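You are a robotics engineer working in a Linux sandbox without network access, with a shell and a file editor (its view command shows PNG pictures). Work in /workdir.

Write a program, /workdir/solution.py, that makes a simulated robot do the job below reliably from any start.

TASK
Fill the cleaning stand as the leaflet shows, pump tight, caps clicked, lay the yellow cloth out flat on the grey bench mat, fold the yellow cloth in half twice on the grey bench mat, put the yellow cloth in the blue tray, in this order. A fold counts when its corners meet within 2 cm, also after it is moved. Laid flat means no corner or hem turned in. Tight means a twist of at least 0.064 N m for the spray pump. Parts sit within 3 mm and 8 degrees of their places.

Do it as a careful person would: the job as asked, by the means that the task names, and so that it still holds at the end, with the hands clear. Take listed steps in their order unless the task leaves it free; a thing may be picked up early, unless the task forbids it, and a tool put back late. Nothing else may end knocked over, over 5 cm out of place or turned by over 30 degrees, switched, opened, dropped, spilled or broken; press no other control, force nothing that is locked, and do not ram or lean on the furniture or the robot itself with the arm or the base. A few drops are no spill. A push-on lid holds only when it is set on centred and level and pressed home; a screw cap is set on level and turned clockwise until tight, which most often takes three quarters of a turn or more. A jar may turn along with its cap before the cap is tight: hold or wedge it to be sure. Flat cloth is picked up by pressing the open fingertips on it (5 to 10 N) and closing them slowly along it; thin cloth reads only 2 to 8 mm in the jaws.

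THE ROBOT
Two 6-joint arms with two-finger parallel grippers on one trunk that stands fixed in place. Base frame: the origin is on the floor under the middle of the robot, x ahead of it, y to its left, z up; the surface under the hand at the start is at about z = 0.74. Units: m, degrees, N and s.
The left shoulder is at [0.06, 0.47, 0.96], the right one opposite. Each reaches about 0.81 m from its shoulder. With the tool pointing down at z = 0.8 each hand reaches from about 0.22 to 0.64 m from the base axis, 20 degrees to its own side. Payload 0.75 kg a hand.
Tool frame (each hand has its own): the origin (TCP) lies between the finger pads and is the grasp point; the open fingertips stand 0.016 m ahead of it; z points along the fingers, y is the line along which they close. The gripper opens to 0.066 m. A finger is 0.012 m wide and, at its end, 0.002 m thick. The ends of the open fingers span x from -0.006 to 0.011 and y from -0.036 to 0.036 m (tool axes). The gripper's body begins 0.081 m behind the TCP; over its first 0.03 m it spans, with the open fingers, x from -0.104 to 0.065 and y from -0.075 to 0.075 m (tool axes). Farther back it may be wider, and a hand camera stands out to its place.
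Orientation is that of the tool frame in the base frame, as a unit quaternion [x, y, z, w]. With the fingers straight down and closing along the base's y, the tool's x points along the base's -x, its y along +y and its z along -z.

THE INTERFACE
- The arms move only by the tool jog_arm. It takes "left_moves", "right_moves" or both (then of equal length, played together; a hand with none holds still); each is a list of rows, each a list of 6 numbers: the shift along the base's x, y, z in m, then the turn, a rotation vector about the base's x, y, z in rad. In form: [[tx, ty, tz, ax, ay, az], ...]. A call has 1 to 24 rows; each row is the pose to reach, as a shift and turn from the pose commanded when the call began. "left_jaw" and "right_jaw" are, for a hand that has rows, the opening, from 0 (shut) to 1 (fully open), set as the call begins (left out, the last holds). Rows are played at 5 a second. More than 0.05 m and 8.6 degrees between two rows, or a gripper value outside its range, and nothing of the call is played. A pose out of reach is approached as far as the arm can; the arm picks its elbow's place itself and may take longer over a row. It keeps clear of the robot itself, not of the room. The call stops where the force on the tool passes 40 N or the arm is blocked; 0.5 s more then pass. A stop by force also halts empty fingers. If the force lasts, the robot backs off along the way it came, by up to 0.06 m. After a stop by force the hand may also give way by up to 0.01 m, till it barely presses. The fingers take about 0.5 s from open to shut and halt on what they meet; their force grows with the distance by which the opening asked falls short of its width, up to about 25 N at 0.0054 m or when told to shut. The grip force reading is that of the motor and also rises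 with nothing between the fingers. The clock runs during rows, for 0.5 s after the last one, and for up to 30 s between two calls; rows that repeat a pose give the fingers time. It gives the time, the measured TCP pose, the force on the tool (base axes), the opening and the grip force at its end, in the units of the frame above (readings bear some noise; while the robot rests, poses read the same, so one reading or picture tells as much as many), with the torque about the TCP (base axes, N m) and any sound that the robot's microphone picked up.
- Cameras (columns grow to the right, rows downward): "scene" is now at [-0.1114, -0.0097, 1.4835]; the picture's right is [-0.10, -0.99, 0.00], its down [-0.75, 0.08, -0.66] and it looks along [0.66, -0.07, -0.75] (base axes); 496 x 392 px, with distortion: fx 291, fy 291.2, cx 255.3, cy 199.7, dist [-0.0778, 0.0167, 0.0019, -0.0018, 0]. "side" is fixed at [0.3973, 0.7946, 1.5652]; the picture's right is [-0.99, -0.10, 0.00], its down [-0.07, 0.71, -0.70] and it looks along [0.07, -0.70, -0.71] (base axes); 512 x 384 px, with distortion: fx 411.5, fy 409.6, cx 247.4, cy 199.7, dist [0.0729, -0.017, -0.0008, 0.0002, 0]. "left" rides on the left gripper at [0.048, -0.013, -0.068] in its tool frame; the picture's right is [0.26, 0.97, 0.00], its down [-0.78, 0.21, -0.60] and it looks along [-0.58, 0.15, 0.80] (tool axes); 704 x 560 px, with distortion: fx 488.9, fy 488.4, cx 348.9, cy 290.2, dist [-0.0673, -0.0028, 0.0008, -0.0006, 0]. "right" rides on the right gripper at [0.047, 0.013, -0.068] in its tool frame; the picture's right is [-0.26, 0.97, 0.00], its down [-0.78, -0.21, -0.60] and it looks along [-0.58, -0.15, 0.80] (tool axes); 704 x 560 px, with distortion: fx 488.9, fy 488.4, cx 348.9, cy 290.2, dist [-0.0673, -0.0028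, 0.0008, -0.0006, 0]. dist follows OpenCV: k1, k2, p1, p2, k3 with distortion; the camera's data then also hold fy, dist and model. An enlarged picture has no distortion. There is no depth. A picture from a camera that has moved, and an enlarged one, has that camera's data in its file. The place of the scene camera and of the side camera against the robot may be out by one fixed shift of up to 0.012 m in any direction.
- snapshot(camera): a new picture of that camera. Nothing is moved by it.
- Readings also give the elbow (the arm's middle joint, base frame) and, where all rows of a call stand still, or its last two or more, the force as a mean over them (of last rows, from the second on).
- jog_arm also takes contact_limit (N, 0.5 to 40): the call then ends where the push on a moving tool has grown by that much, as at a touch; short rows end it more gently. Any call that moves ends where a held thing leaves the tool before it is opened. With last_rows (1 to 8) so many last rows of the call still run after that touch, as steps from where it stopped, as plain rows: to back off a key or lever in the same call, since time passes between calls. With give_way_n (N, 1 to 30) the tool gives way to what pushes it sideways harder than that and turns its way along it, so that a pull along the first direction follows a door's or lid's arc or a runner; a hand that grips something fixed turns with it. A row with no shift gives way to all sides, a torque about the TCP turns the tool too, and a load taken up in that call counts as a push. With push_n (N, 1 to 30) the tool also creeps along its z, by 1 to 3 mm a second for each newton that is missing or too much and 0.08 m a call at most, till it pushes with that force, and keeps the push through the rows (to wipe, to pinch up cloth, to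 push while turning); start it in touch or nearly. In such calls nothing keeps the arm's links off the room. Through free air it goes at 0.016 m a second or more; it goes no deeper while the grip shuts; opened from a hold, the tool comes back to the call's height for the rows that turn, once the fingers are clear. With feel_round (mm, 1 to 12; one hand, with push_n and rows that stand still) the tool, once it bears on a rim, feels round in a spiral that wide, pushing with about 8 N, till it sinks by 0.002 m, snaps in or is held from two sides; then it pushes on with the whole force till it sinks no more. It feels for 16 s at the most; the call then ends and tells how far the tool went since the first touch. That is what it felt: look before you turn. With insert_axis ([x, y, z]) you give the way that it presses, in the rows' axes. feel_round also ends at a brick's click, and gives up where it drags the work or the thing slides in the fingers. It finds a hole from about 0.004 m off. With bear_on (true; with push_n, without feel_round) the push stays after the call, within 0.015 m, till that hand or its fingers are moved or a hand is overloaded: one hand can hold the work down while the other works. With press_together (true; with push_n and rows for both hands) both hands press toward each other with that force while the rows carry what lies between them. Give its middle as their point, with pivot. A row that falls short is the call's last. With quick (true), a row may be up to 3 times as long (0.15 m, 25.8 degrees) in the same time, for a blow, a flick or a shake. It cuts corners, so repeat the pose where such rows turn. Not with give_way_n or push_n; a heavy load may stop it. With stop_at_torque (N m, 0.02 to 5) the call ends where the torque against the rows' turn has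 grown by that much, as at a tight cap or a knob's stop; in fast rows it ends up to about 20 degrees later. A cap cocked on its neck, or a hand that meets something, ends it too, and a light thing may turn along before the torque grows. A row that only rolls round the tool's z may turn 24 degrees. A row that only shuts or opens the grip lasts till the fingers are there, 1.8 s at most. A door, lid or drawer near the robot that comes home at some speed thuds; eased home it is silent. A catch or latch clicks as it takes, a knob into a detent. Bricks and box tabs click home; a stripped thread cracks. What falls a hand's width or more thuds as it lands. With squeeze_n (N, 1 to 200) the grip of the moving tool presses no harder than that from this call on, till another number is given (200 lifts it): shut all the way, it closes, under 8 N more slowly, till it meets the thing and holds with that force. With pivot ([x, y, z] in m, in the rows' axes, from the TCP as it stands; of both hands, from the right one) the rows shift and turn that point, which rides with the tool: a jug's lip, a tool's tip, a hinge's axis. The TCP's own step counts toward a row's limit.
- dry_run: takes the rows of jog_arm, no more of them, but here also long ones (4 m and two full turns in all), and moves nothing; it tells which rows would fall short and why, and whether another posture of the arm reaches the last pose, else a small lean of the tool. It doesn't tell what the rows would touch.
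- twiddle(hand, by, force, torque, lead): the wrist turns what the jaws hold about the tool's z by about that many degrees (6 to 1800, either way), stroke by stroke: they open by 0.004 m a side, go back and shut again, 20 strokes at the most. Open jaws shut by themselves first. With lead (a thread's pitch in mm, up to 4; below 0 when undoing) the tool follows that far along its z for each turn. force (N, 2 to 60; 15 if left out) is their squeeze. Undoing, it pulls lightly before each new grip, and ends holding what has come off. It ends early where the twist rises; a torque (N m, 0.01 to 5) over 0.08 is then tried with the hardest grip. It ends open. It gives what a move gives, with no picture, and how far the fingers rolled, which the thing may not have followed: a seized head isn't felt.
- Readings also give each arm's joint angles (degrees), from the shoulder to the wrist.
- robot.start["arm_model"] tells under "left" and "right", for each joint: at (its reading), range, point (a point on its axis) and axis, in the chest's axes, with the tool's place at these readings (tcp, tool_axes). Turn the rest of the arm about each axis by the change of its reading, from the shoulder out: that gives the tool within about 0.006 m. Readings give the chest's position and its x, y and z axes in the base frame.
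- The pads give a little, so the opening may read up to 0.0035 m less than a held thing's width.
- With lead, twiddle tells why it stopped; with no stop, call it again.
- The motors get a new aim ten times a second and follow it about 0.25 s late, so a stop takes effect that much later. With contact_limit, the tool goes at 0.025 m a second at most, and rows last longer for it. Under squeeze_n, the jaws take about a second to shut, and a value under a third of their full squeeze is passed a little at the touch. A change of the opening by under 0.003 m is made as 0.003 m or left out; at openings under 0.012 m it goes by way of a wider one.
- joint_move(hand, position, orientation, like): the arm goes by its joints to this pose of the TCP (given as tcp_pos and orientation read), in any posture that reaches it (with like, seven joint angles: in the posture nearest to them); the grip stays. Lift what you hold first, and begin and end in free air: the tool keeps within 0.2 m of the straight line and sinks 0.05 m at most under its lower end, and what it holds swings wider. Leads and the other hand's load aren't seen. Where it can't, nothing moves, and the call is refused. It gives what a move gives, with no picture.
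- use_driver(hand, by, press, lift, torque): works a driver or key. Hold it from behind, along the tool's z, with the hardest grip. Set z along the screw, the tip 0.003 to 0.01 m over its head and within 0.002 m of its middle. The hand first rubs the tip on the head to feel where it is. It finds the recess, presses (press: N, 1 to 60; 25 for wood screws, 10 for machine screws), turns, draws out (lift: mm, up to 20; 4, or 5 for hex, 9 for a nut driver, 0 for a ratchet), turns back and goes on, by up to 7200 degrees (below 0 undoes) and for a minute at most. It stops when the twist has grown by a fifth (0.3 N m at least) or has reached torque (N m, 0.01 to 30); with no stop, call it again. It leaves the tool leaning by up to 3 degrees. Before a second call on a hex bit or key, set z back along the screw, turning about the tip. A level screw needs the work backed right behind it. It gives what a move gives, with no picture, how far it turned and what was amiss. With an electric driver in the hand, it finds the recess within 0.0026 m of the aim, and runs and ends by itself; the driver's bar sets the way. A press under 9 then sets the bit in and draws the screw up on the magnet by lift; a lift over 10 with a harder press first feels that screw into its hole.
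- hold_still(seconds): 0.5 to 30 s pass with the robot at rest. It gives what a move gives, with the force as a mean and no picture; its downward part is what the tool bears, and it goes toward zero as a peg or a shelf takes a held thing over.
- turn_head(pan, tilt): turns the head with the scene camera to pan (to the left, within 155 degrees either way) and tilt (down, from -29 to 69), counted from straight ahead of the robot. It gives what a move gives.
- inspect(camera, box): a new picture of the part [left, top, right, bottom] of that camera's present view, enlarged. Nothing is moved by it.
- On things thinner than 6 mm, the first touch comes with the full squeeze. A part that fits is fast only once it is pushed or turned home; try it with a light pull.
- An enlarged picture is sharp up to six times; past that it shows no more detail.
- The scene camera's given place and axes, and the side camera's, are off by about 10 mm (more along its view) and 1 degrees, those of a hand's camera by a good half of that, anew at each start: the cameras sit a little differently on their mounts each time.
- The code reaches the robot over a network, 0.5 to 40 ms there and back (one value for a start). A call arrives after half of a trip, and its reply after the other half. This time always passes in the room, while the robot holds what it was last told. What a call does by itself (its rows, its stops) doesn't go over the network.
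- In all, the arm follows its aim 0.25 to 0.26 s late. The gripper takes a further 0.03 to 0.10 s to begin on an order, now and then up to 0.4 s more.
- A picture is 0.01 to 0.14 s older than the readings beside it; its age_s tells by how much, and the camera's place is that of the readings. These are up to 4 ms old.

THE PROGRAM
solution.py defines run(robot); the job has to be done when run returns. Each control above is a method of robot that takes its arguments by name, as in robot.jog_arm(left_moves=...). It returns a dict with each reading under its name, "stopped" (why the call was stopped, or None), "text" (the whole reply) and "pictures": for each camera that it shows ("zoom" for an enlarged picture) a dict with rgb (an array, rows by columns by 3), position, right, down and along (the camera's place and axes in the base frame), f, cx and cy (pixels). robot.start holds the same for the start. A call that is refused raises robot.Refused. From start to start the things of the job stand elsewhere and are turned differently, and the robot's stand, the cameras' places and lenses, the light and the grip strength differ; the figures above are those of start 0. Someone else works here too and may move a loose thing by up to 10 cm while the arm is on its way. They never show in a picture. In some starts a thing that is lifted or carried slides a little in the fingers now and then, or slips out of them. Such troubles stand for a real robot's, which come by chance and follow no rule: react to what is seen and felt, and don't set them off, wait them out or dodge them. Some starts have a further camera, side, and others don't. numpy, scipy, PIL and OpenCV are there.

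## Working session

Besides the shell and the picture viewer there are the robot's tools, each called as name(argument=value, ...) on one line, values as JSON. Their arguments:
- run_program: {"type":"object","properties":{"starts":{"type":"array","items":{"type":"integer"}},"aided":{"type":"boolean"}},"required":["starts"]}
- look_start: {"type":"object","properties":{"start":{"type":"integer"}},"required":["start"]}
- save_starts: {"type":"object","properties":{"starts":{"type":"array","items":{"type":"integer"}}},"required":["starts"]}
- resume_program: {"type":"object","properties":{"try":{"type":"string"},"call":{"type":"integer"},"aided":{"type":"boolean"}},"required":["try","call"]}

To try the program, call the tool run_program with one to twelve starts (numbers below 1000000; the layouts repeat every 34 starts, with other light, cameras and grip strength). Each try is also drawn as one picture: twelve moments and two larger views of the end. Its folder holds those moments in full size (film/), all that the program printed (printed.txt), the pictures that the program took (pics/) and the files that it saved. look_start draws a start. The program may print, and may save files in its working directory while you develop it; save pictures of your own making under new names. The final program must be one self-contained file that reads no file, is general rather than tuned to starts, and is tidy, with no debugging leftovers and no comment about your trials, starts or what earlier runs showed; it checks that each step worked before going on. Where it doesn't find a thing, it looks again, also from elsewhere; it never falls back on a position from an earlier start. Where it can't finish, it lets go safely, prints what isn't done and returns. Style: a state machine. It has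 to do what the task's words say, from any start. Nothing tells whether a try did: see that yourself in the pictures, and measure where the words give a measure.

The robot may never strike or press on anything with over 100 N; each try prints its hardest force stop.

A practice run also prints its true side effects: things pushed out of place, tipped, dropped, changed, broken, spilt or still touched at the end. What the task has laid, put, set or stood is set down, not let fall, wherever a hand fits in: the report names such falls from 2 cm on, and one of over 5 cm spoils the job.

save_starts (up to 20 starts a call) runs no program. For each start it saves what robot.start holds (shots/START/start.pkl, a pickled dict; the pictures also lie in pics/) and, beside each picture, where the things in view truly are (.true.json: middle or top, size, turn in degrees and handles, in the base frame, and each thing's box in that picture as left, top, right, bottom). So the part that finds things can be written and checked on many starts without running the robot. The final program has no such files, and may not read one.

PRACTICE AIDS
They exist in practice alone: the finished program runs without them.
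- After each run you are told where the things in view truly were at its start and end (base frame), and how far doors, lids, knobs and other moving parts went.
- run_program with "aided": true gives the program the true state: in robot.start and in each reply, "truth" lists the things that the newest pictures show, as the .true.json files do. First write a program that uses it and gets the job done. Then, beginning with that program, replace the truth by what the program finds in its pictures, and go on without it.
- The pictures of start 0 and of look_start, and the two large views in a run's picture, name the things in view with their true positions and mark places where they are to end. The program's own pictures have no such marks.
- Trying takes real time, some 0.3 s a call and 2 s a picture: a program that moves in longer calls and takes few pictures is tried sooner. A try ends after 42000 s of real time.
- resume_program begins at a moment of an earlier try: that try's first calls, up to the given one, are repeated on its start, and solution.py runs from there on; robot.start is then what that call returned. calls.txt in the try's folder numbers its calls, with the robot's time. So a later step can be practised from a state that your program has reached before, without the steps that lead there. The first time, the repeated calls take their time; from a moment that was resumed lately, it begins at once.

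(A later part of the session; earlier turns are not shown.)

```bash
cd /workdir; sed -n 272,362p parts/p85_cloth.py; cat parts/p80_outline.py
```

```text
        near, tray = self.near_edge(), self.bench.things["tray"].pose.p
        places = [np.array([near + x, tray[1] + y, TABLE]) for x in (0, 0.01) for y in np.arange(0.24, 0.42, 0.005)]
        return min(places, key=lambda place: self.crowding(square + place) + abs(place[1]) - place[0])

    def choices(self, outline, place, stuck):
        """The corners and pairs of corners by which to take the cloth, each with its worth."""
        def trust(corner):
            spent = self.setbacks and any(length(at_height(corner.place - spot, 0)) < 0.07 for spot in self.last_held)
            return (0.1 + 0.9 * corner.quality) * (0.35 if spent else 1)

        options = [(0.001, (Corner(outline.points, outline.shown, index),)) for index in range(0, len(outline.points), 20)]
        for corner in outline.corners:
            pull = at_height(place + LEFT * 0.13 - corner.place, 0)
            gain = ramp(length(pull), 0.03, 0.1) * (1 - 0.5 * unit(pull) @ corner.inward) / 1.5
            gain *= ramp(outline.area / CLOTH_SIDE ** 2, 0.85, 0.65)
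            options.append((trust(corner) * (1 + corner.sharpness if stuck else 0.25 * gain + 0.01), (corner,)))
        for pair in itertools.permutations(outline.corners, 2):
            if 0.12 < length(pair[0].place - pair[1].place) < 0.33:
                run = min(outline.run_between(*pair), outline.run_between(*pair[::-1]))
                ease = 1 - 0.15 * abs(turning_to_square(*pair)) - (pair[0].place[0] + pair[1].place[0]) / 2 + place[0]
                options.append((trust(pair[0]) * trust(pair[1]) * ease * (0.1 + np.exp(-((run - CLOTH_SIDE) / 0.07) ** 2)), pair))
        return options

    def open_up(self, outline, boldness):
        """Do the likeliest thing to get the cloth flat; with more boldness, unlikelier things get their turn.

        Corners by which the cloth has hung in vain are trusted less; a cloth that stays small is stuck in itself.
        """
        self.setbacks = self.setbacks + 1 if outline.area < 1.06 * self.area_when_hung else 0
        stuck = self.setbacks > 0 and outline.area / CLOTH_SIDE ** 2 < (0.62 if self.setbacks < 3 else 0.88)
        self.area_when_hung = 0.0
        place = self.work_place()
        options = [(worth * np.exp(boldness * self.chance.normal()), corners)
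                   for worth, corners in self.choices(outline, place, stuck)]
        for worth, corners in sorted(options, key=lambda option: -option[0]):
            try:
                pinches, waypoints = (self.plan_hang(place, *corners) if len(corners) == 2 else
                                      cheapest(self.plan_drag, [(hand, place, *corners, stuck) for hand in HANDS]))
            except Trouble:
                continue
            note("  ACTION", worth, [(c.place[:2], c.quality) for c in corners], "stuck", stuck)
            for (hand, near), corner in zip(self.peek(pinches).items(), corners):
                tip = corner.place + corner.inward * 0.006
                seen = near.height_on_ray(outline.view.pose.p, tip)
                if seen is None:
                    raise Trouble("the cloth is not where it was")
                pinches[hand].shift(seen - tip)
            self.take(pinches)
            self.sweep(waypoints)
            if len(corners) == 2:
                self.lay_out(pinches, place, turning_to_square(*corners))
                self.area_when_hung = outline.area * (len(self.holding) == 2)
            self.last_held = [self.tip(hand).p - AHEAD * BITE for hand in self.holding]
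            self.let_go(-AHEAD)
            return
        raise Trouble("no corner of the cloth is within reach")

    def plan_drag(self, hand, place, corner, stuck):
        """One hand draws a corner to the near left of the work place; a stuck cloth is hung and turned on the way."""
        goal, far = place + TRAIL[-1], place + TRAIL[1] if stuck else corner.place
        turning = wrap(bearing(far - goal) - bearing(corner.inward))
        turning = wrap(2 * turning + np.pi) / 2 if stuck else np.clip(turning, -70 * DEG, 70 * DEG)
        pinches = {hand: Pinch(corner.place, corner.inward, self.chance.uniform(0.02, 0.03) if stuck else 0.044)}
        cost, spot = self.plan_pinches(pinches, 15 if stuck else 90, {hand: (goal, turning)}), pinches[hand].spot
        if stuck:
            stations = zip([(spot + place + TRAIL[0]) / 2, *(place + TRAIL)], (0, 0.5, 1, 1, 1))
        else:
            rise = 0.03 + 0.12 * ramp(unit(goal - spot) @ corner.inward, 0, 0.7)
            stations = [(spot + (goal - spot) * share + UP * z, share) for share, z in ((0.2, rise), (0.6, rise), (1, 0))]
        return cost, pinches, [self.posed(pinches, {hand: tip}, turning * share) for tip, share in stations]

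    def plan_hang(self, place, *pair):
        """Both hands lift a corner each, and bring them side by side over the work place."""
        turning, along = turning_to_square(*pair), unit(pair[0].place - pair[1].place)
        if abs(turning) > 125 * DEG:
            raise Trouble("the arms would cross")
        pinches = {}
        for hand, corner in zip(HANDS, pair):
            hem = corner.edges[np.argmax(corner.edges @ along * -SIDE[hand])]
            inward = np.cross(hem, UP) * np.sign(np.cross(hem, UP) @ corner.inward)
            pinches[hand] = Pinch(corner.place + (corner.inward @ hem) * hem * BESIDE * 1.4, inward, BITE)
        self.plan_pinches(pinches, 90, {hand: (place + LEFT * SIDE[hand] * 0.135, turning) for hand in HANDS})
        start, gap = (pinches["left"].spot + pinches["right"].spot) / 2, length(pinches["left"].spot - pinches["right"].spot)
        waypoints = []
        for share, z in ((0, 0.12), (0.3, 0.2), (0.65, 0.27), (1, HANGING + 0.055)):
            middle, half = start + (place + AHEAD * 0.15 - start) * share + UP * z, (gap + (0.19 - gap) * share) / 2
            tips = {hand: middle + rot_z(turning * share) @ along * SIDE[hand] * half for hand in HANDS}
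            waypoints.append(self.posed(pinches, tips, turning * share))
        self.plan_lay(pinches, place, HALF_HEM, turning)
        return pinches, waypoints

# ---------------------------------------------------------------- seeing the cloth

CLOTH_SIDE, LAYER = 0.30, 0.004
HEM_FOOT, LAYER_RISE = 0.002, 0.0058  # the height of the lowest hem's lower edge, and what each layer adds to the top
OUTLINE_STEP = 0.002


def cloth_mask(view):
    """The pixels of the largest yellow patch."""
    redness, blueness, bright = np.moveaxis(tones(view), -1, 0)
    yellow = (blueness < -0.4) & (redness > -0.15) & (redness < 0.1 - 0.22 * blueness) & (bright > -1.8)
    yellow = cv2.morphologyEx(yellow.astype(np.uint8), cv2.MORPH_OPEN, np.ones((3, 3)))
    count, labels, stats, _ = cv2.connectedComponentsWithStats(yellow)
    if count < 2 or stats[1:, cv2.CC_STAT_AREA].max() < 300:
        raise Trouble("the cloth is not in sight")
    return ndimage.binary_fill_holes(labels == 1 + stats[1:, cv2.CC_STAT_AREA].argmax())


class Corner:
    """A corner of the cloth's outline: where it is, the ways along its two edges, and how like a sewn corner it is."""

    def __init__(self, points, shown, index):
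        self.index, self.place = index, points[index]
        near, far = (points.take(index + np.array([steps, -steps]), 0, mode="wrap") for steps in (5, 22))
        self.edges = unit(far - near)
        self.inward = unit(np.cross(UP, self.edges[0] - self.edges[1]))
        tip_angle, angle = angle_between(*(near - self.place)), angle_between(*(far - self.place))
        self.quality = ramp(tip_angle, 140 * DEG, 100 * DEG) * ramp(angle, 135 * DEG, 100 * DEG)
        self.sharpness = ramp(angle, 80 * DEG, 50 * DEG)
        self.quality *= shown.take(index + np.arange(-10, 11), mode="wrap").all()


class Outline:
    """The cloth's outline, anticlockwise, as one picture shows it if the cloth lies so many layers high."""

    def __init__(self, view, layers=1):
        self.view, self.mask = view, cloth_mask(view)
        contours = cv2.findContours(self.mask.astype(np.uint8), cv2.RETR_EXTERNAL, cv2.CHAIN_APPROX_NONE)[0]
        pixels = ndimage.gaussian_filter1d(max(contours, key=len)[:, 0].astype(float), 1.2, 0, mode="wrap")
        foot = view.on_level(pixels, TABLE + HEM_FOOT)
        pixels, foot = (own[::int(np.sign(area_of(foot)))] for own in (pixels, foot))
        slope = (outward_normals(foot, 6) * (foot - view.pose.p)).sum(1) / (view.pose.p[2] - TABLE)
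        points = view.on_level(pixels, TABLE + HEM_FOOT + ramp(slope, -0.1, 0.1) * (layers * LAYER_RISE - HEM_FOOT))
        run = np.r_[0, np.cumsum(length(np.diff(points[:, :2], axis=0)))]
        self.points = np.array([np.interp(np.arange(0, run[-1], OUTLINE_STEP), run, axis) for axis in points.T]).T
        pixels, clear = view.project(self.points), ndimage.distance_transform_cdt(~view.hidden)
        self.shown = view.shows(pixels, 3) & ((view.pick(clear, pixels) * view.pixel_size(self.points) > 0.003) | ~view.hidden.any())
        self.points[:, 2] = TABLE + layers * LAYER
        self.layers, self.area, self.normals = layers, area_of(self.points), outward_normals(self.points, 3)
        bend = sum(self.bends(steps) for steps in (4, 8, 14)) / 3
        peaks = np.flatnonzero((bend == ndimage.maximum_filter1d(bend, 25, mode="wrap")) & (bend > 35 * DEG))
        self.corners = [Corner(self.points, self.shown, index) for index in peaks]

    def bends(self, steps):
        """How far the outline turns left at each point, taken over so many steps either way."""
        before, after = self.points - np.roll(self.points, steps, 0), np.roll(self.points, -steps, 0) - self.points
        return np.arctan2(np.cross(before, after)[:, 2], (before * after).sum(1))

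    def run_between(self, first, second):
        """The length of the outline from one corner on to the other."""
        return (second.index - first.index) % len(self.points) * OUTLINE_STEP

    def quad(self):
        """The four outermost points: near left, near right, far right, far left."""
        skew = cv2.minAreaRect(self.points[:, :2].astype(np.float32))[2]
        skew = ((skew + 45) % 90 - 45) * DEG
        return np.array([self.points[(self.points @ heading(skew + way * DEG)).argmax()] for way in (135, 225, 315, 45)])

    def hem_offset(self, corner, outward, along, reach, extent):
        """How far outside a corner its outermost hem runs, and how far along that way it first shows; or None."""
        off, run = (self.points - corner) @ outward, (self.points - corner) @ along
        on_hem = self.shown & (self.normals @ outward > 0.85) & (np.abs(off) < reach) & (-reach < run) & (run < extent)
        first = run[on_hem].min(initial=extent)
        on_hem &= run < first + 0.01 + 0.01 * self.layers
        return (np.quantile(off[on_hem], 0.8), max(first, 0)) if on_hem.sum() >= 4 else None

    def height_on_ray(self, eye, point):
        """Where the ray from another eye to a point of the table first meets this picture's cloth, from below; or None."""
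        ray = point + np.outer(np.arange(0, 0.07, 0.002), (eye - point) / (eye - point)[2])
        pixels = self.view.project(ray)
        meets = self.view.pick(self.mask, pixels) & self.view.shows(pixels)
        return ray[meets.argmax()] if meets.any() else None


def corner_near(outlines, place, inward, reach, least_quality=0.15):
    """Where the outlines have a corner that opens that way, within reach of the place; or None."""
    found = [corner.place for outline in outlines for corner in outline.corners
             if corner.quality > least_quality and length(corner.place - place) < reach and corner.inward @ inward > 0.8]
    return np.mean(found, 0) if found else None


def square_corners(outlines, guesses, inwards, reach, extent):
    """Square corners where most outlines show their hems, and how many hems do; a pair of corners keeps its distance."""
    own, along = np.eye(len(guesses)), unit(guesses[-1] - guesses[0])[:2]
    ties = np.r_[np.kron(0.01 * own, np.eye(2)), np.kron(np.diff(own, axis=0), [0.4 * along, 0.08 * along[::-1] * [1, -1]])]
    corners, hems = guesses, []
    for span in (reach, min(reach, 0.012)):
        hems = []
        for k, outline, side in itertools.product(range(len(own)), outlines, (-1, 1)):
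            outward, way = rot_z(side * 135 * DEG) @ inwards[k], rot_z(side * 45 * DEG) @ inwards[k]
            hem = outline.hem_offset(corners[k], outward, way, span, extent + span - 0.012)
            if hem:
                hems.append(np.r_[np.kron(own[k], outward[:2]), hem[0]] / (1 + hem[1] / 0.02))
        rows = np.array([*np.pad(ties, [(0, 0), (0, 1)]), *hems])
        shifts = least_squares(lambda x: rows @ np.r_[x, -1] / MM, np.zeros(2 * len(own)), loss="soft_l1", f_scale=1.5).x
        corners = corners + np.pad(shifts.reshape(-1, 2), [(0, 0), (0, 1)])
    return corners, len(hems)


def sides_of(quad):
    """The lengths of the near, right, far and left side."""
    return length(np.roll(quad, -1, 0) - quad)


def area_of(points):
    """The area inside a closed line; below zero where it runs clockwise."""
    return np.cross(points, np.roll(points, -1, 0))[:, 2].sum() / 2


def outward_normals(points, steps):
    return unit(np.cross(np.roll(points, -steps, 0) - np.roll(points, steps, 0), UP))
```

```bash
cd /workdir/dev; python3 t_f2.py 024 2>&1 | cut -c1-200 | head -70; grep -h "flaps" ../runs/024_start*/notes.txt | cut -c1-200 | awk 'NR<=60' | grep -v "3[4-7]\.[0-9]*), np" | head -30
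```

```text
024_start46 335 None None w [11.  7.] I-O [ 8. -2.] T-B [-0.  5.] bias [-0.  0.]
    taken tip z 45 O-tip [-4. 20.] -4 I-tip [-7. 19.] 25
    ends 346 B [-70.  10.] T-B [2. 4.] tip-B [-220.  -36.] 119 O-tip [-5. 20.] -2 I-tip [-4. 17.] 27 serr [ 0. -3.]
    ends 349 B [-73.  10.] T-B [3. 5.] tip-B [-150.  -27.] 141 O-tip [-5. 20.] -2 I-tip [ 4. 19.] 26 serr [-0. -3.]
    ends 351 B [-73.  10.] T-B [3. 5.] tip-B [-70. -25.] 60 O-tip [-5. 21.] -3 I-tip [ 4. 19.] 25 serr [ 1. -2.]
    ends 353 B [-72.  10.] T-B [3. 5.] tip-B [-42. -23.] 36 O-tip [-5. 21.] -3 I-tip [ 4. 19.] 25 serr [ 1. -3.]
    folded 353 B [-72.  10.] T-B [3. 5.] tip-B [-42. -23.] 36 O-tip [-5. 21.] -3 I-tip [ 4. 19.] 25
    judge 363 B [-72.  10.] T-B [3. 5.] tip-B [-275.  367.] 293 O-tip [ 259. -365.] -264 I-tip [ 278. -368.] -274
024_start46 559 None None w [8. 7.] I-O [ 9. -6.] T-B [  2. -12.] bias [-1.  2.]
    taken tip z 44 O-tip [-5. 20.] -3 I-tip [-8. 16.] 23
    ends 570 B [-74.  -8.] T-B [  3. -14.] tip-B [-212.  -30.] 119 O-tip [-5. 21.] -1 I-tip [-4. 15.] 26 serr [ 1. -5.]
    ends 573 B [-78.  -7.] T-B [  3. -15.] tip-B [-148.  -31.] 141 O-tip [-5. 21.] -3 I-tip [ 4. 17.] 23 serr [ 1. -5.]
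    ends 575 B [-78.  -7.] T-B [  3. -14.] tip-B [-69. -30.] 59 O-tip [-6. 22.] -3 I-tip [ 4. 18.] 23 serr [ 2. -5.]
    ends 577 B [-79.  -5.] T-B [  4. -14.] tip-B [-39. -31.] 36 O-tip [-6. 22.] -3 I-tip [ 4. 18.] 23 serr [ 2. -7.]
    folded 577 B [-79.  -5.] T-B [  4. -14.] tip-B [-39. -31.] 36 O-tip [-6. 22.] -3 I-tip [ 4. 18.] 23
    judge 587 B [-79.  -5.] T-B [  4. -14.] tip-B [-255.  379.] 294 O-tip [ 247. -386.] -270 I-tip [ 256. -390.] -279
024_start50 377 None None w [8. 6.] I-O [1. 8.] T-B [ 3. -3.] bias [ 2. -0.]
    taken tip z 46 O-tip [-6. 10.] 15 I-tip [-8. 15.] 27
    ends 390 B [-54. -18.] T-B [ 3. -4.] tip-B [-211.   -7.] 121 O-tip [-5. 10.] 15 I-tip [-5. 15.] 27 serr [-22.   4.]
    ends 393 B [-68. -15.] T-B [ 3. -3.] tip-B [-159.  -27.] 141 O-tip [ 0. 10.] 16 I-tip [ 4. 15.] 26 serr [3. 2.]
    ends 395 B [-69. -15.] T-B [ 4. -3.] tip-B [-65. -25.] 59 O-tip [-0. 10.] 15 I-tip [ 3. 16.] 25 serr [2. 1.]
    ends 397 B [-68. -15.] T-B [ 3. -3.] tip-B [-39. -24.] 36 O-tip [-0.  9.] 15 I-tip [ 3. 15.] 25 serr [3. 2.]
    folded 397 B [-68. -15.] T-B [ 3. -3.] tip-B [-39. -24.] 36 O-tip [-0.  9.] 15 I-tip [ 3. 15.] 24
    judge 407 B [-68. -15.] T-B [ 3. -3.] tip-B [-306.  361.] 294 O-tip [ 294. -367.] -271 I-tip [ 306. -362.] -276
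024_start50 655 None None w [9. 7.] I-O [13.  2.] T-B [ 9. -6.] bias [ 1. -1.]
    taken tip z 45 O-tip [-6. 20.] -6 I-tip [-6. 21.] 22
    ends 666 B [-72.   9.] T-B [ 8. -5.] tip-B [-212.  -24.] 122 O-tip [-6. 20.] -4 I-tip [-3. 19.] 24 serr [6. 4.]
    ends 669 B [-76.  10.] T-B [ 8. -5.] tip-B [-139.  -27.] 142 O-tip [-8. 19.] -4 I-tip [ 3. 22.] 21 serr [ 6. -2.]
    ends 671 B [-76.  10.] T-B [ 8. -5.] tip-B [-61. -30.] 60 O-tip [-9. 19.] -6 I-tip [ 3. 21.] 20 serr [ 5. -2.]
    ends 673 B [-74.  13.] T-B [ 8. -5.] tip-B [-36. -31.] 36 O-tip [-9. 19.] -5 I-tip [ 2. 19.] 20 serr [ 6. -4.]
    folded 673 B [-74.  13.] T-B [ 8. -5.] tip-B [-36. -31.] 36 O-tip [-9. 19.] -5 I-tip [ 3. 19.] 20
    judge 683 B [-74.  13.] T-B [ 8. -4.] tip-B [-287.  342.] 294 O-tip [ 279. -352.] -264 I-tip [ 285. -349.] -274
024_start64 501 None None w [10.  6.] I-O [12. -6.] T-B [  5. -10.] bias [-0.  3.]
    taken tip z 45 O-tip [-6. 21.] 8 I-tip [-4. 19.] 18
    ends 513 B [-87.   5.] T-B [  3. -10.] tip-B [-210.  -30.] 121 O-tip [-5. 21.] 9 I-tip [-3. 18.] 19 serr [8. 0.]
    ends 516 B [-89.   6.] T-B [  2. -10.] tip-B [-143.  -28.] 142 O-tip [-1. 21.] 9 I-tip [ 5. 19.] 17 serr [ 8. -1.]
    ends 518 B [-89.   6.] T-B [  2. -10.] tip-B [-64. -28.] 60 O-tip [-2. 20.] 8 I-tip [ 4. 17.] 16 serr [ 5. -0.]
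    ends 520 B [-88.   7.] T-B [  2. -11.] tip-B [-42. -28.] 36 O-tip [-2. 20.] 8 I-tip [ 3. 17.] 15 serr [ 4. -3.]
    folded 520 B [-88.   7.] T-B [  2. -11.] tip-B [-42. -28.] 36 O-tip [-2. 20.] 8 I-tip [ 3. 17.] 15
    judge 530 B [-89.   8.] T-B [  3. -10.] tip-B [-291.  340.] 294 O-tip [ 274. -343.] -271 I-tip [ 289. -352.] -275
024_start71 393 None None w [6. 7.] I-O [ 9. -3.] T-B [ 5. -7.] bias [-4. -0.]
    taken tip z 46 O-tip [-1. 17.] -1 I-tip [-3. 17.] 27
    ends 404 B [-64.   9.] T-B [ 5. -7.] tip-B [-217.  -32.] 120 O-tip [-1. 17.] 1 I-tip [-1. 17.] 28 serr [ 2. -2.]
    ends 407 B [-67.  10.] T-B [ 5. -8.] tip-B [-145.  -33.] 140 O-tip [-0. 16.] 1 I-tip [ 9. 17.] 26 serr [ 3. -3.]
    ends 409 B [-67.  10.] T-B [ 5. -8.] tip-B [-66. -34.] 59 O-tip [-0. 17.] 0 I-tip [ 8. 17.] 26 serr [ 2. -3.]
    ends 411 B [-66.  10.] T-B [ 5. -7.] tip-B [-40. -34.] 35 O-tip [-0. 16.] 1 I-tip [ 9. 16.] 26 serr [ 2. -3.]
    folded 411 B [-66.  10.] T-B [ 5. -7.] tip-B [-40. -34.] 35 O-tip [-0. 16.] 1 I-tip [ 9. 16.] 26
    judge 421 B [-66.  10.] T-B [ 5. -6.] tip-B [-253.  337.] 295 O-tip [ 238. -346.] -264 I-tip [ 256. -345.] -277
024_start71 578 None None w [6. 8.] I-O [ 8. -6.] T-B [ 3. -6.] bias [-4. -1.]
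    taken tip z 45 O-tip [-0. 15.] -1 I-tip [-3. 15.] 27
    ends 589 B [-65.   8.] T-B [ 2. -6.] tip-B [-217.  -31.] 120 O-tip [-0. 15.] -0 I-tip [-3. 15.] 27 serr [ 2. -2.]
    ends 592 B [-67.   9.] T-B [ 2. -7.] tip-B [-145.  -31.] 140 O-tip [-0. 15.] 0 I-tip [ 8. 15.] 26 serr [ 2. -2.]
    ends 594 B [-68.   9.] T-B [ 3. -7.] tip-B [-65. -32.] 58 O-tip [-1. 14.] -0 I-tip [ 8. 14.] 25 serr [ 3. -2.]
    ends 596 B [-65.   9.] T-B [ 2. -7.] tip-B [-40. -30.] 35 O-tip [-0. 15.] -0 I-tip [ 8. 15.] 26 serr [ 2. -2.]
    folded 596 B [-65.   9.] T-B [ 2. -7.] tip-B [-40. -30.] 35 O-tip [-0. 15.] -0 I-tip [ 8. 15.] 26
    judge 606 B [-65.   9.] T-B [ 2. -7.] tip-B [-256.  327.] 295 O-tip [ 239. -333.] -265 I-tip [ 257. -337.] -275
024_start90 360 None None w [8. 7.] I-O [11. -8.] T-B [ -1. -11.] bias [ 5. -1.]
    taken tip z 44 O-tip [-10.  19.] -7 I-tip [-7. 18.] 23
    ends 371 B [-74.  -5.] T-B [  1. -14.] tip-B [-212.  -23.] 121 O-tip [-10.  18.] -5 I-tip [-6. 18.] 25 serr [-7. -2.]
    ends 374 B [-78.  -4.] T-B [  1. -14.] tip-B [-157.  -29.] 142 O-tip [-11.  19.] -2 I-tip [ 3. 17.] 24 serr [ 6. -3.]
    ends 376 B [-79.  -4.] T-B [  2. -14.] tip-B [-67. -29.] 60 O-tip [-11.  20.] -2 I-tip [ 2. 19.] 25 serr [ 3. -3.]
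    ends 378 B [-79.  -1.] T-B [  2. -15.] tip-B [-42. -31.] 37 O-tip [-12.  21.] -3 I-tip [ 2. 18.] 24 serr [ 3. -6.]
    folded 378 B [-79.  -1.] T-B [  2. -15.] tip-B [-42. -31.] 37 O-tip [-11.  21.] -3 I-tip [ 3. 18.] 24
    judge 388 B [-79.  -1.] T-B [  3. -13.] tip-B [-247.  293.] 297 O-tip [ 234. -298.] -268 I-tip [ 248. -302.] -280
[343 436s]   flaps {'left': (np.float64(47.78402257796251), np.float64(25.690780084780094), 10.7), 'right': (np.float64(47.1163643572073), np.float64(-25.333338649367587), 6.7)}
[567 776s]   flaps {'left': (np.float64(48.38906407616244), np.float64(24.242751387832726), 7.8), 'right': (np.float64(47.201350239762306), np.float64(-24.010641647360057), 7.0)}
[359 452s]   flaps {'left': (np.float64(46.06642788449096), np.float64(21.99771266215208), 8.7), 'right': (np.float64(48.869513682352036), np.float64(-26.047336039447064), 3.9)}
[387 496s]   flaps {'left': (np.float64(45.535644489923826), np.float64(19.557873561446765), 7.8), 'right': (np.float64(46.41239064305684), np.float64(-22.857866146230855), 6.0)}
[663 948s]   flaps {'left': (np.float64(46.97974839475695), np.float64(21.37156264840836), 9.299999999999999), 'right': (np.float64(48.5811919865602), np.float64(-26.405450339797845), 7.2)}
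[577 826s]   flaps {'left': (np.float64(46.803947331341845), np.float64(30.759156511855316), 7.4), 'right': (np.float64(45.64356271037361), np.float64(-29.410036641676797), 4.2)}
[510 668s]   flaps {'left': (np.float64(48.16492664468096), np.float64(24.604581945328707), 9.5), 'right': (np.float64(47.627105930406714), np.float64(-25.882006922710982), 6.5)}
[742 1023s]   flaps {'left': (np.float64(46.613109665586414), np.float64(23.822508683804102), 5.8), 'right': (np.float64(46.89112445795953), np.float64(-23.541558241703928), 5.4)}
[401 539s]   flaps {'left': (np.float64(45.77412122811102), np.float64(30.85257322993244), 6.5), 'right': (np.float64(46.98589399656056), np.float64(-31.414243671145183), 7.2)}
[586 816s]   flaps {'left': (np.float64(46.18657064292137), np.float64(30.972680593989892), 6.5), 'right': (np.float64(43.47269570887076), np.float64(-29.5557268658724), 7.6)}
[368 499s]   flaps {'left': (np.float64(47.928629314972135), np.float64(21.95948188769367), 8.0), 'right': (np.float64(48.25733445560551), np.float64(-23.970785239993482), 7.4)}
[593 852s]   flaps {'left': (np.float64(46.77483950947497), np.float64(22.700419859174986), 9.700000000000001), 'right': (np.float64(45.69550180147538), np.float64(-30.764286544394977), 3.9)}
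```

```bash
cd /workdir/dev; cat t_judge.py; cat t_acts.py; cat dv.py | head -70
```

```text
"""folds_shown on the judged pictures: t_judge.py RUN.."""
import sys,glob,re
from dv import *
np.set_printoptions(precision=0,suppress=True,linewidth=200); sol.note=lambda *a:None
out=[]
for run in sys.argv[1:]:
  for d in sorted(glob.glob(f'/workdir/runs/{run}_start*')):
    try: R=Run(d.split('/')[-1])
    except Exception: continue
    for m in re.finditer(r'\[(\d+) \d+s\] +TRUE judge open ([\d.]+) top ([\d.]+)',open(d+'/notes.txt').read()):
        n,op=int(m[1]),float(m[2])
        if op<0.9: continue
        o=Outline(masked(R,n),1); q=o.quad(); C=np.array(R.T[n]['yellow cloth']['own_corners']); D=length(C-np.roll(C,1,0))
        out.append((op,'%s:%d open %.2f top %s -> %s area %.3f'%(d.split('/')[-1].replace('start',''),n,op,m[3],folds_shown(o),o.area/.09),sides_of(q)*1e3,np.sort(D)*1e3,C[:,2]*1e3-740,[round(float(c.quality),1) for c in o.corners]))
for o in sorted(out,key=lambda o:o[0]): print(*o[1:])
"""montage of judge pictures with the chosen corners: t_acts.py RUN start[:n,n..] ..."""
import sys,re
from dv import *
ims=[];lab=[]
for a in sys.argv[2:]:
    s,_,ns=a.partition(':'); R=Run(f'{sys.argv[1]}_start{s}'); L=open(R.dir+'/notes.txt').read().replace('\n ',' ').split('\n')
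    J=[int(re.match(r'\[(\d+)',l).group(1)) for l in L if 'TRUE judge' in l]
    for n in (map(int,ns.split(',')) if ns else J):
        v=R.view(n); k=0.0014; g=np.stack(np.meshgrid(0.30-np.arange(440)*k,0.70-np.arange(380)*k),-1)[...,::-1]; P=np.concatenate([g,np.full(g.shape[:2]+(1,),0.744)],-1)
        w=R.view(n-1); im=sample(bgr(w),w.project(P)); px=v.project(P); ok=v.shows(px); im[ok]=sample(bgr(v),px)[ok]
        pt=lambda p:(int((0.30-p[1])/k),int((0.70-p[0])/k))
        for i,c in enumerate(R.T[n]['yellow cloth']['own_corners']): cv2.putText(im,str(i),(pt(c)[0]-4,pt(c)[1]+4),0,0.45,(255,0,0),1)
        for l in L:
            if l.startswith('[%d '%n) and 'ACTION' in l:
                for x,y in re.findall(r'\[ *([-\d.]+) *, *([-\d.]+) *\]',l): cv2.circle(im,pt((float(x),float(y))),9,(0,0,255),1)
        ims.append(im); lab.append(f'{s}:{n}')
cv2.imwrite('/tmp/m.png',mont(ims,min(6,len(ims)),270,lab))
"""offline helpers: views from a run's log"""
import build,pickle,cv2,numpy as np
from harness import read_log
from mont import mont
sol=build.load(); globals().update({k:v for k,v in sol.__dict__.items() if not k.startswith('__')})
class Run:
    def __init__(s,name,cal=None):
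        s.dir='/workdir/runs/'+name; s.L=read_log(s.dir); s.cal=Calibration(); v=pickle.load(open(cal or s.dir+'/cal.pkl','rb')); s.cal.values=v[:30]; s.cal.rise=v[30:].sum()
        s.q=[]; q={}; s.T=[]; T={}; s.w=[]; w={}
        for n,e in s.L:
            for h in HANDS:
                if h+'_tcp_pos' in e: q[h]=read_joints(h,e); w[h]=e[h+'_grip_width']
            for t in e.get('truth',[]): T[t['name']]=t
            s.q.append(dict(q)); s.T.append(dict(T)); s.w.append(dict(w))
    def tool(s,n,h): return s.cal.tool_pose(h,s.q[n][h])
    def view(s,n):
        e=s.L[n][1]; cam=e['args']['camera']; p=dict(list(e['pics'].values())[0]); p['rgb']=np.ascontiguousarray(cv2.imread(s.dir+'/img/%04d.png'%n)[...,::-1])
        bs=given_pose(p) if cam=='scene' else s.q[n][cam]; return View(p,cam,bs,s.cal.camera_pose(cam,bs))
    def shots(s): return [n for n,(name,e) in enumerate(s.L) if name in('snapshot','inspect')]
def draw(im,v,pts,col=(0,0,255),closed=False,k=1):
    cv2.polylines(im,[np.rint(((v.project(np.asarray(pts))+0.5)*k-0.5)*16).astype(np.int32)],closed,col,1,cv2.LINE_AA,4)
def bgr(v,k=1,g=1):
    im=np.ascontiguousarray((255*(v.rgb[...,::-1]/255)**g).astype(np.uint8)); return im if k==1 else cv2.resize(im,None,fx=k,fy=k,interpolation=cv2.INTER_CUBIC)
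def masked(R,n):
    v=R.view(n); P=[]
    for h in HANDS:
        p=arm_pieces(h,R.q[n][h]+R.cal.offsets(h),R.w[n][h]); P+=p[:6] if h==v.camera else p
    hide_pieces(v,[p-UP*R.cal.rise for p in P]); return v
def dots(im,v,th,col=(0,0,255),k=1,others=()):
    for p in (v.project(th.edges(v,others)[0])+0.5)*k-0.5: cv2.circle(im,tuple(np.rint(p*16).astype(int)),10,col,-1,cv2.LINE_AA,4)

def shape_of(n): return PARTS[n].shape if n in PARTS else FIXTURES[n][0] if n in FIXTURES else POST if n=='post' else LEAFLET
def restored(f):
    b=Bench(None); d=pickle.load(open(f,'rb')); b.things={n:Thing(shape_of(n),Pose(*v)) for n,v in d['things'].items()}; b.mounted=d['mounted']; b.mat=d['mat']; b.heap=d['heap']; return b
```

```bash
cd /workdir/dev; python3 t_acts.py 024 42 62
```

```text
(no output)
```

View /tmp/m.png

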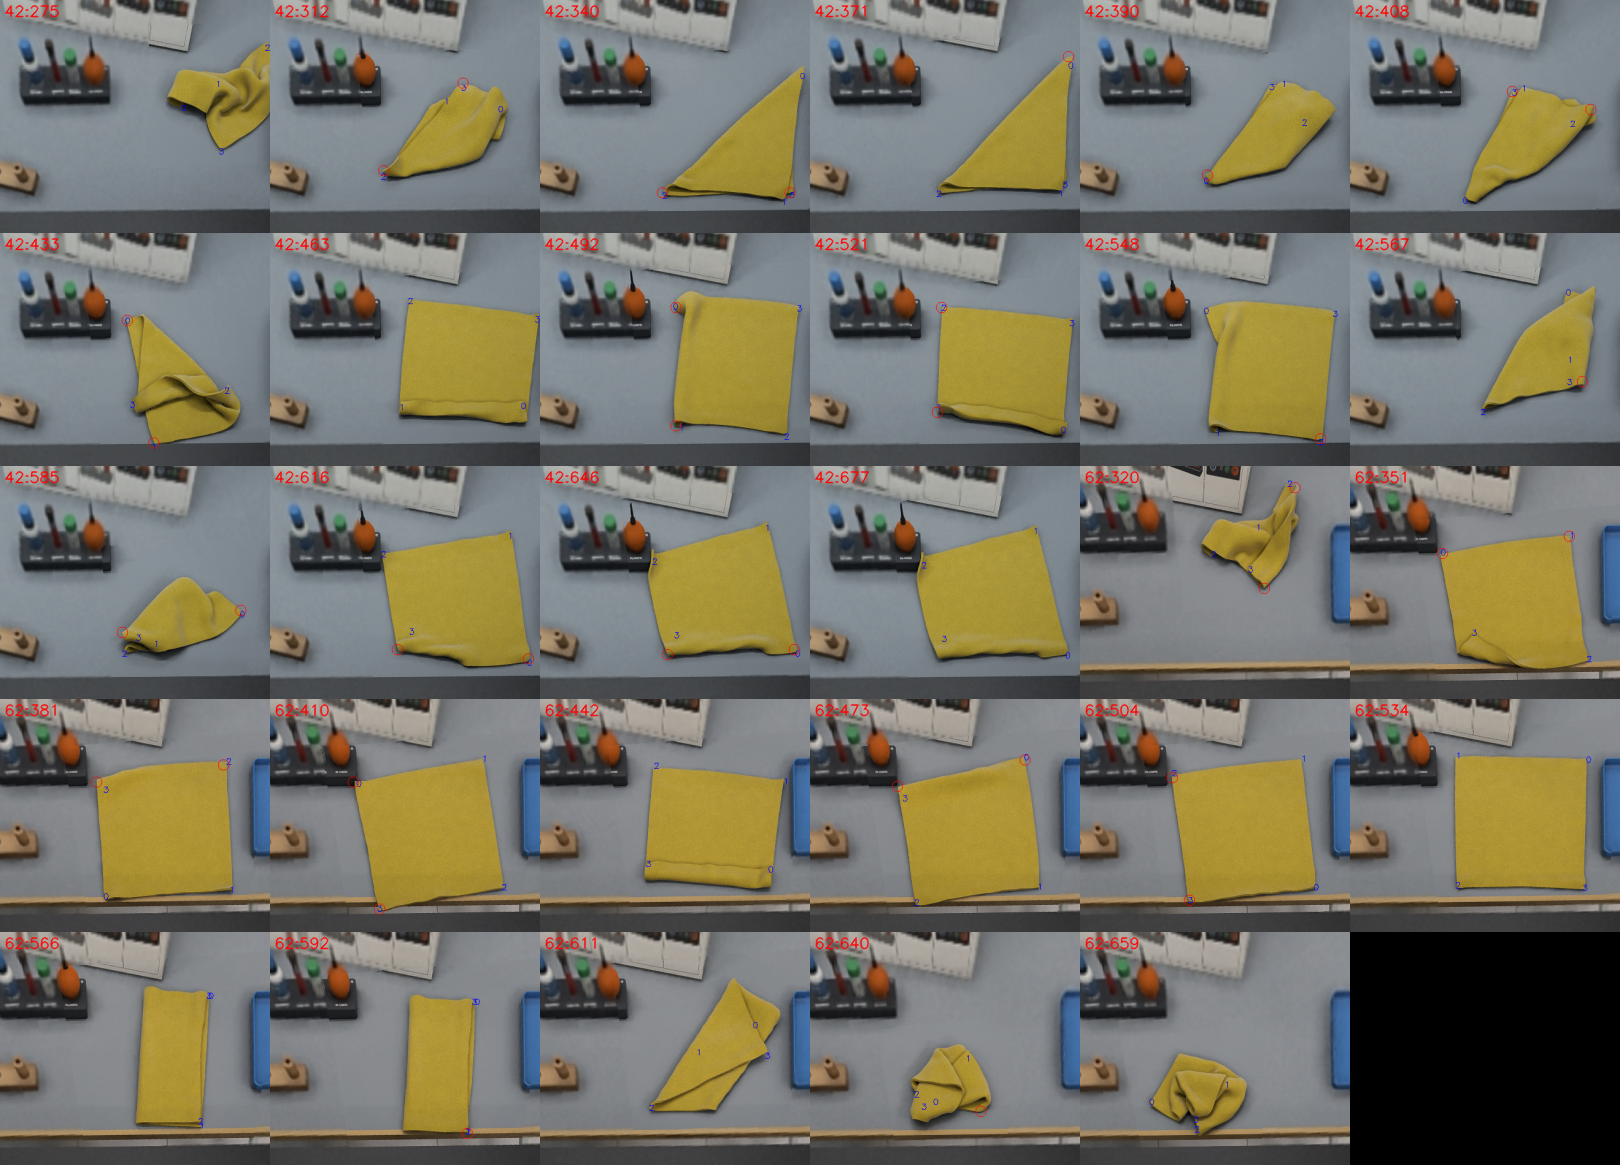

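```bash
cd /workdir/dev; sed -i "s/re.findall(r'\\\\\[ \*(\[-\\\\d.\]+) \*, \*(\[-\\\\d.\]+) \*\\\\\]',l)/re.findall(r'\\\\[ *([-\\\\d.e]+) *, *([-\\\\d.e]+) *\\\\]',l)/" t_acts.py; grep -n findall t_acts.py; python3 t_acts.py 024 78 59 && cp /tmp/m.png /tmp/m1.png; python3 t_acts.py 024 64 71 90:259,294,324,356,388,490,520,550,582,607; grep -h ACTION ../runs/024_start42/notes.txt | cut -c1-220
```

```text
15:                for x,y in re.findall(r'\[ *([-\d.e]+) *, *([-\d.e]+) *\]',l): cv2.circle(im,pt((float(x),float(y))),9,(0,0,255),1)
[276 319s]   ACTION 0.28230947322965905 [(array([ 0.48, -0.08]), np.float64(0.3289112214394938)), (array([ 0.6 , -0.31]), np.float64(1.0))] stuck False
[312 380s]   ACTION 0.24468984799846072 [(array([0.31, 0.04]), np.float64(1.0)), (array([ 0.51, -0.14]), np.float64(0.20055833775176535))] stuck False
[340 431s]   ACTION 0.6352490155475089 [(array([0.26, 0.02]), np.float64(0.8556936802779037)), (array([ 0.26, -0.27]), np.float64(0.4871424235800562))] stuck False
[371 475s]   ACTION 3.1836401431574157 [(array([ 0.57, -0.29]), np.float64(1.0))] stuck True
[390 506s]   ACTION 0.03924574920570892 [(array([0.3 , 0.01]), np.float64(0.6450206097256783))] stuck False
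[408 535s]   ACTION 0.14648283040145302 [(array([ 0.49, -0.07]), np.float64(0.09800941442201457)), (array([ 0.45, -0.25]), np.float64(0.7612764964617058))] stuck False
[433 585s]   ACTION 2.1120371181694444 [(array([ 0.22, -0.05]), np.float64(0.5082608045664914)), (array([0.5 , 0.01]), np.float64(0.6551816573164219))] stuck False
[464 640s]   ACTION 1.6191629564649723 [(array([0.29, 0.  ]), np.float64(0.9163202791054578)), (array([ 0.55, -0.02]), np.float64(1.0))] stuck False
[492 689s]   ACTION 0.32543858235301526 [(array([ 0.26, -0.01]), np.float64(0.4894934897553315)), (array([ 0.53, -0.01]), np.float64(0.545681714515261))] stuck False
[521 740s]   ACTION 0.11997816154777131 [(array([0.29, 0.01]), np.float64(0.6877040778013994)), (array([ 0.53, -0.  ]), np.float64(1.0))] stuck False
[548 784s]   ACTION 0.9593466672390144 [(array([ 0.23, -0.25]), np.float64(0.9225912474685191))] stuck True
[567 815s]   ACTION 0.2910554986179908 [(array([ 0.36, -0.23]), np.float64(0.39163047849788407))] stuck False
[585 842s]   ACTION 0.43224284962489273 [(array([0.32, 0.02]), np.float64(0.9397724059854881)), (array([ 0.37, -0.25]), np.float64(0.8384197932688972))] stuck False
[616 892s]   ACTION 0.3922278138760142 [(array([0.28, 0.01]), np.float64(0.5230201672985869)), (array([ 0.26, -0.29]), np.float64(0.8670589348861593))] stuck False
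[646 945s]   ACTION 0.013993817674756147 [(array([0.27, 0.01]), np.float64(0.4236443058037829)), (array([ 0.28, -0.28]), np.float64(1.0))] stuck False
```

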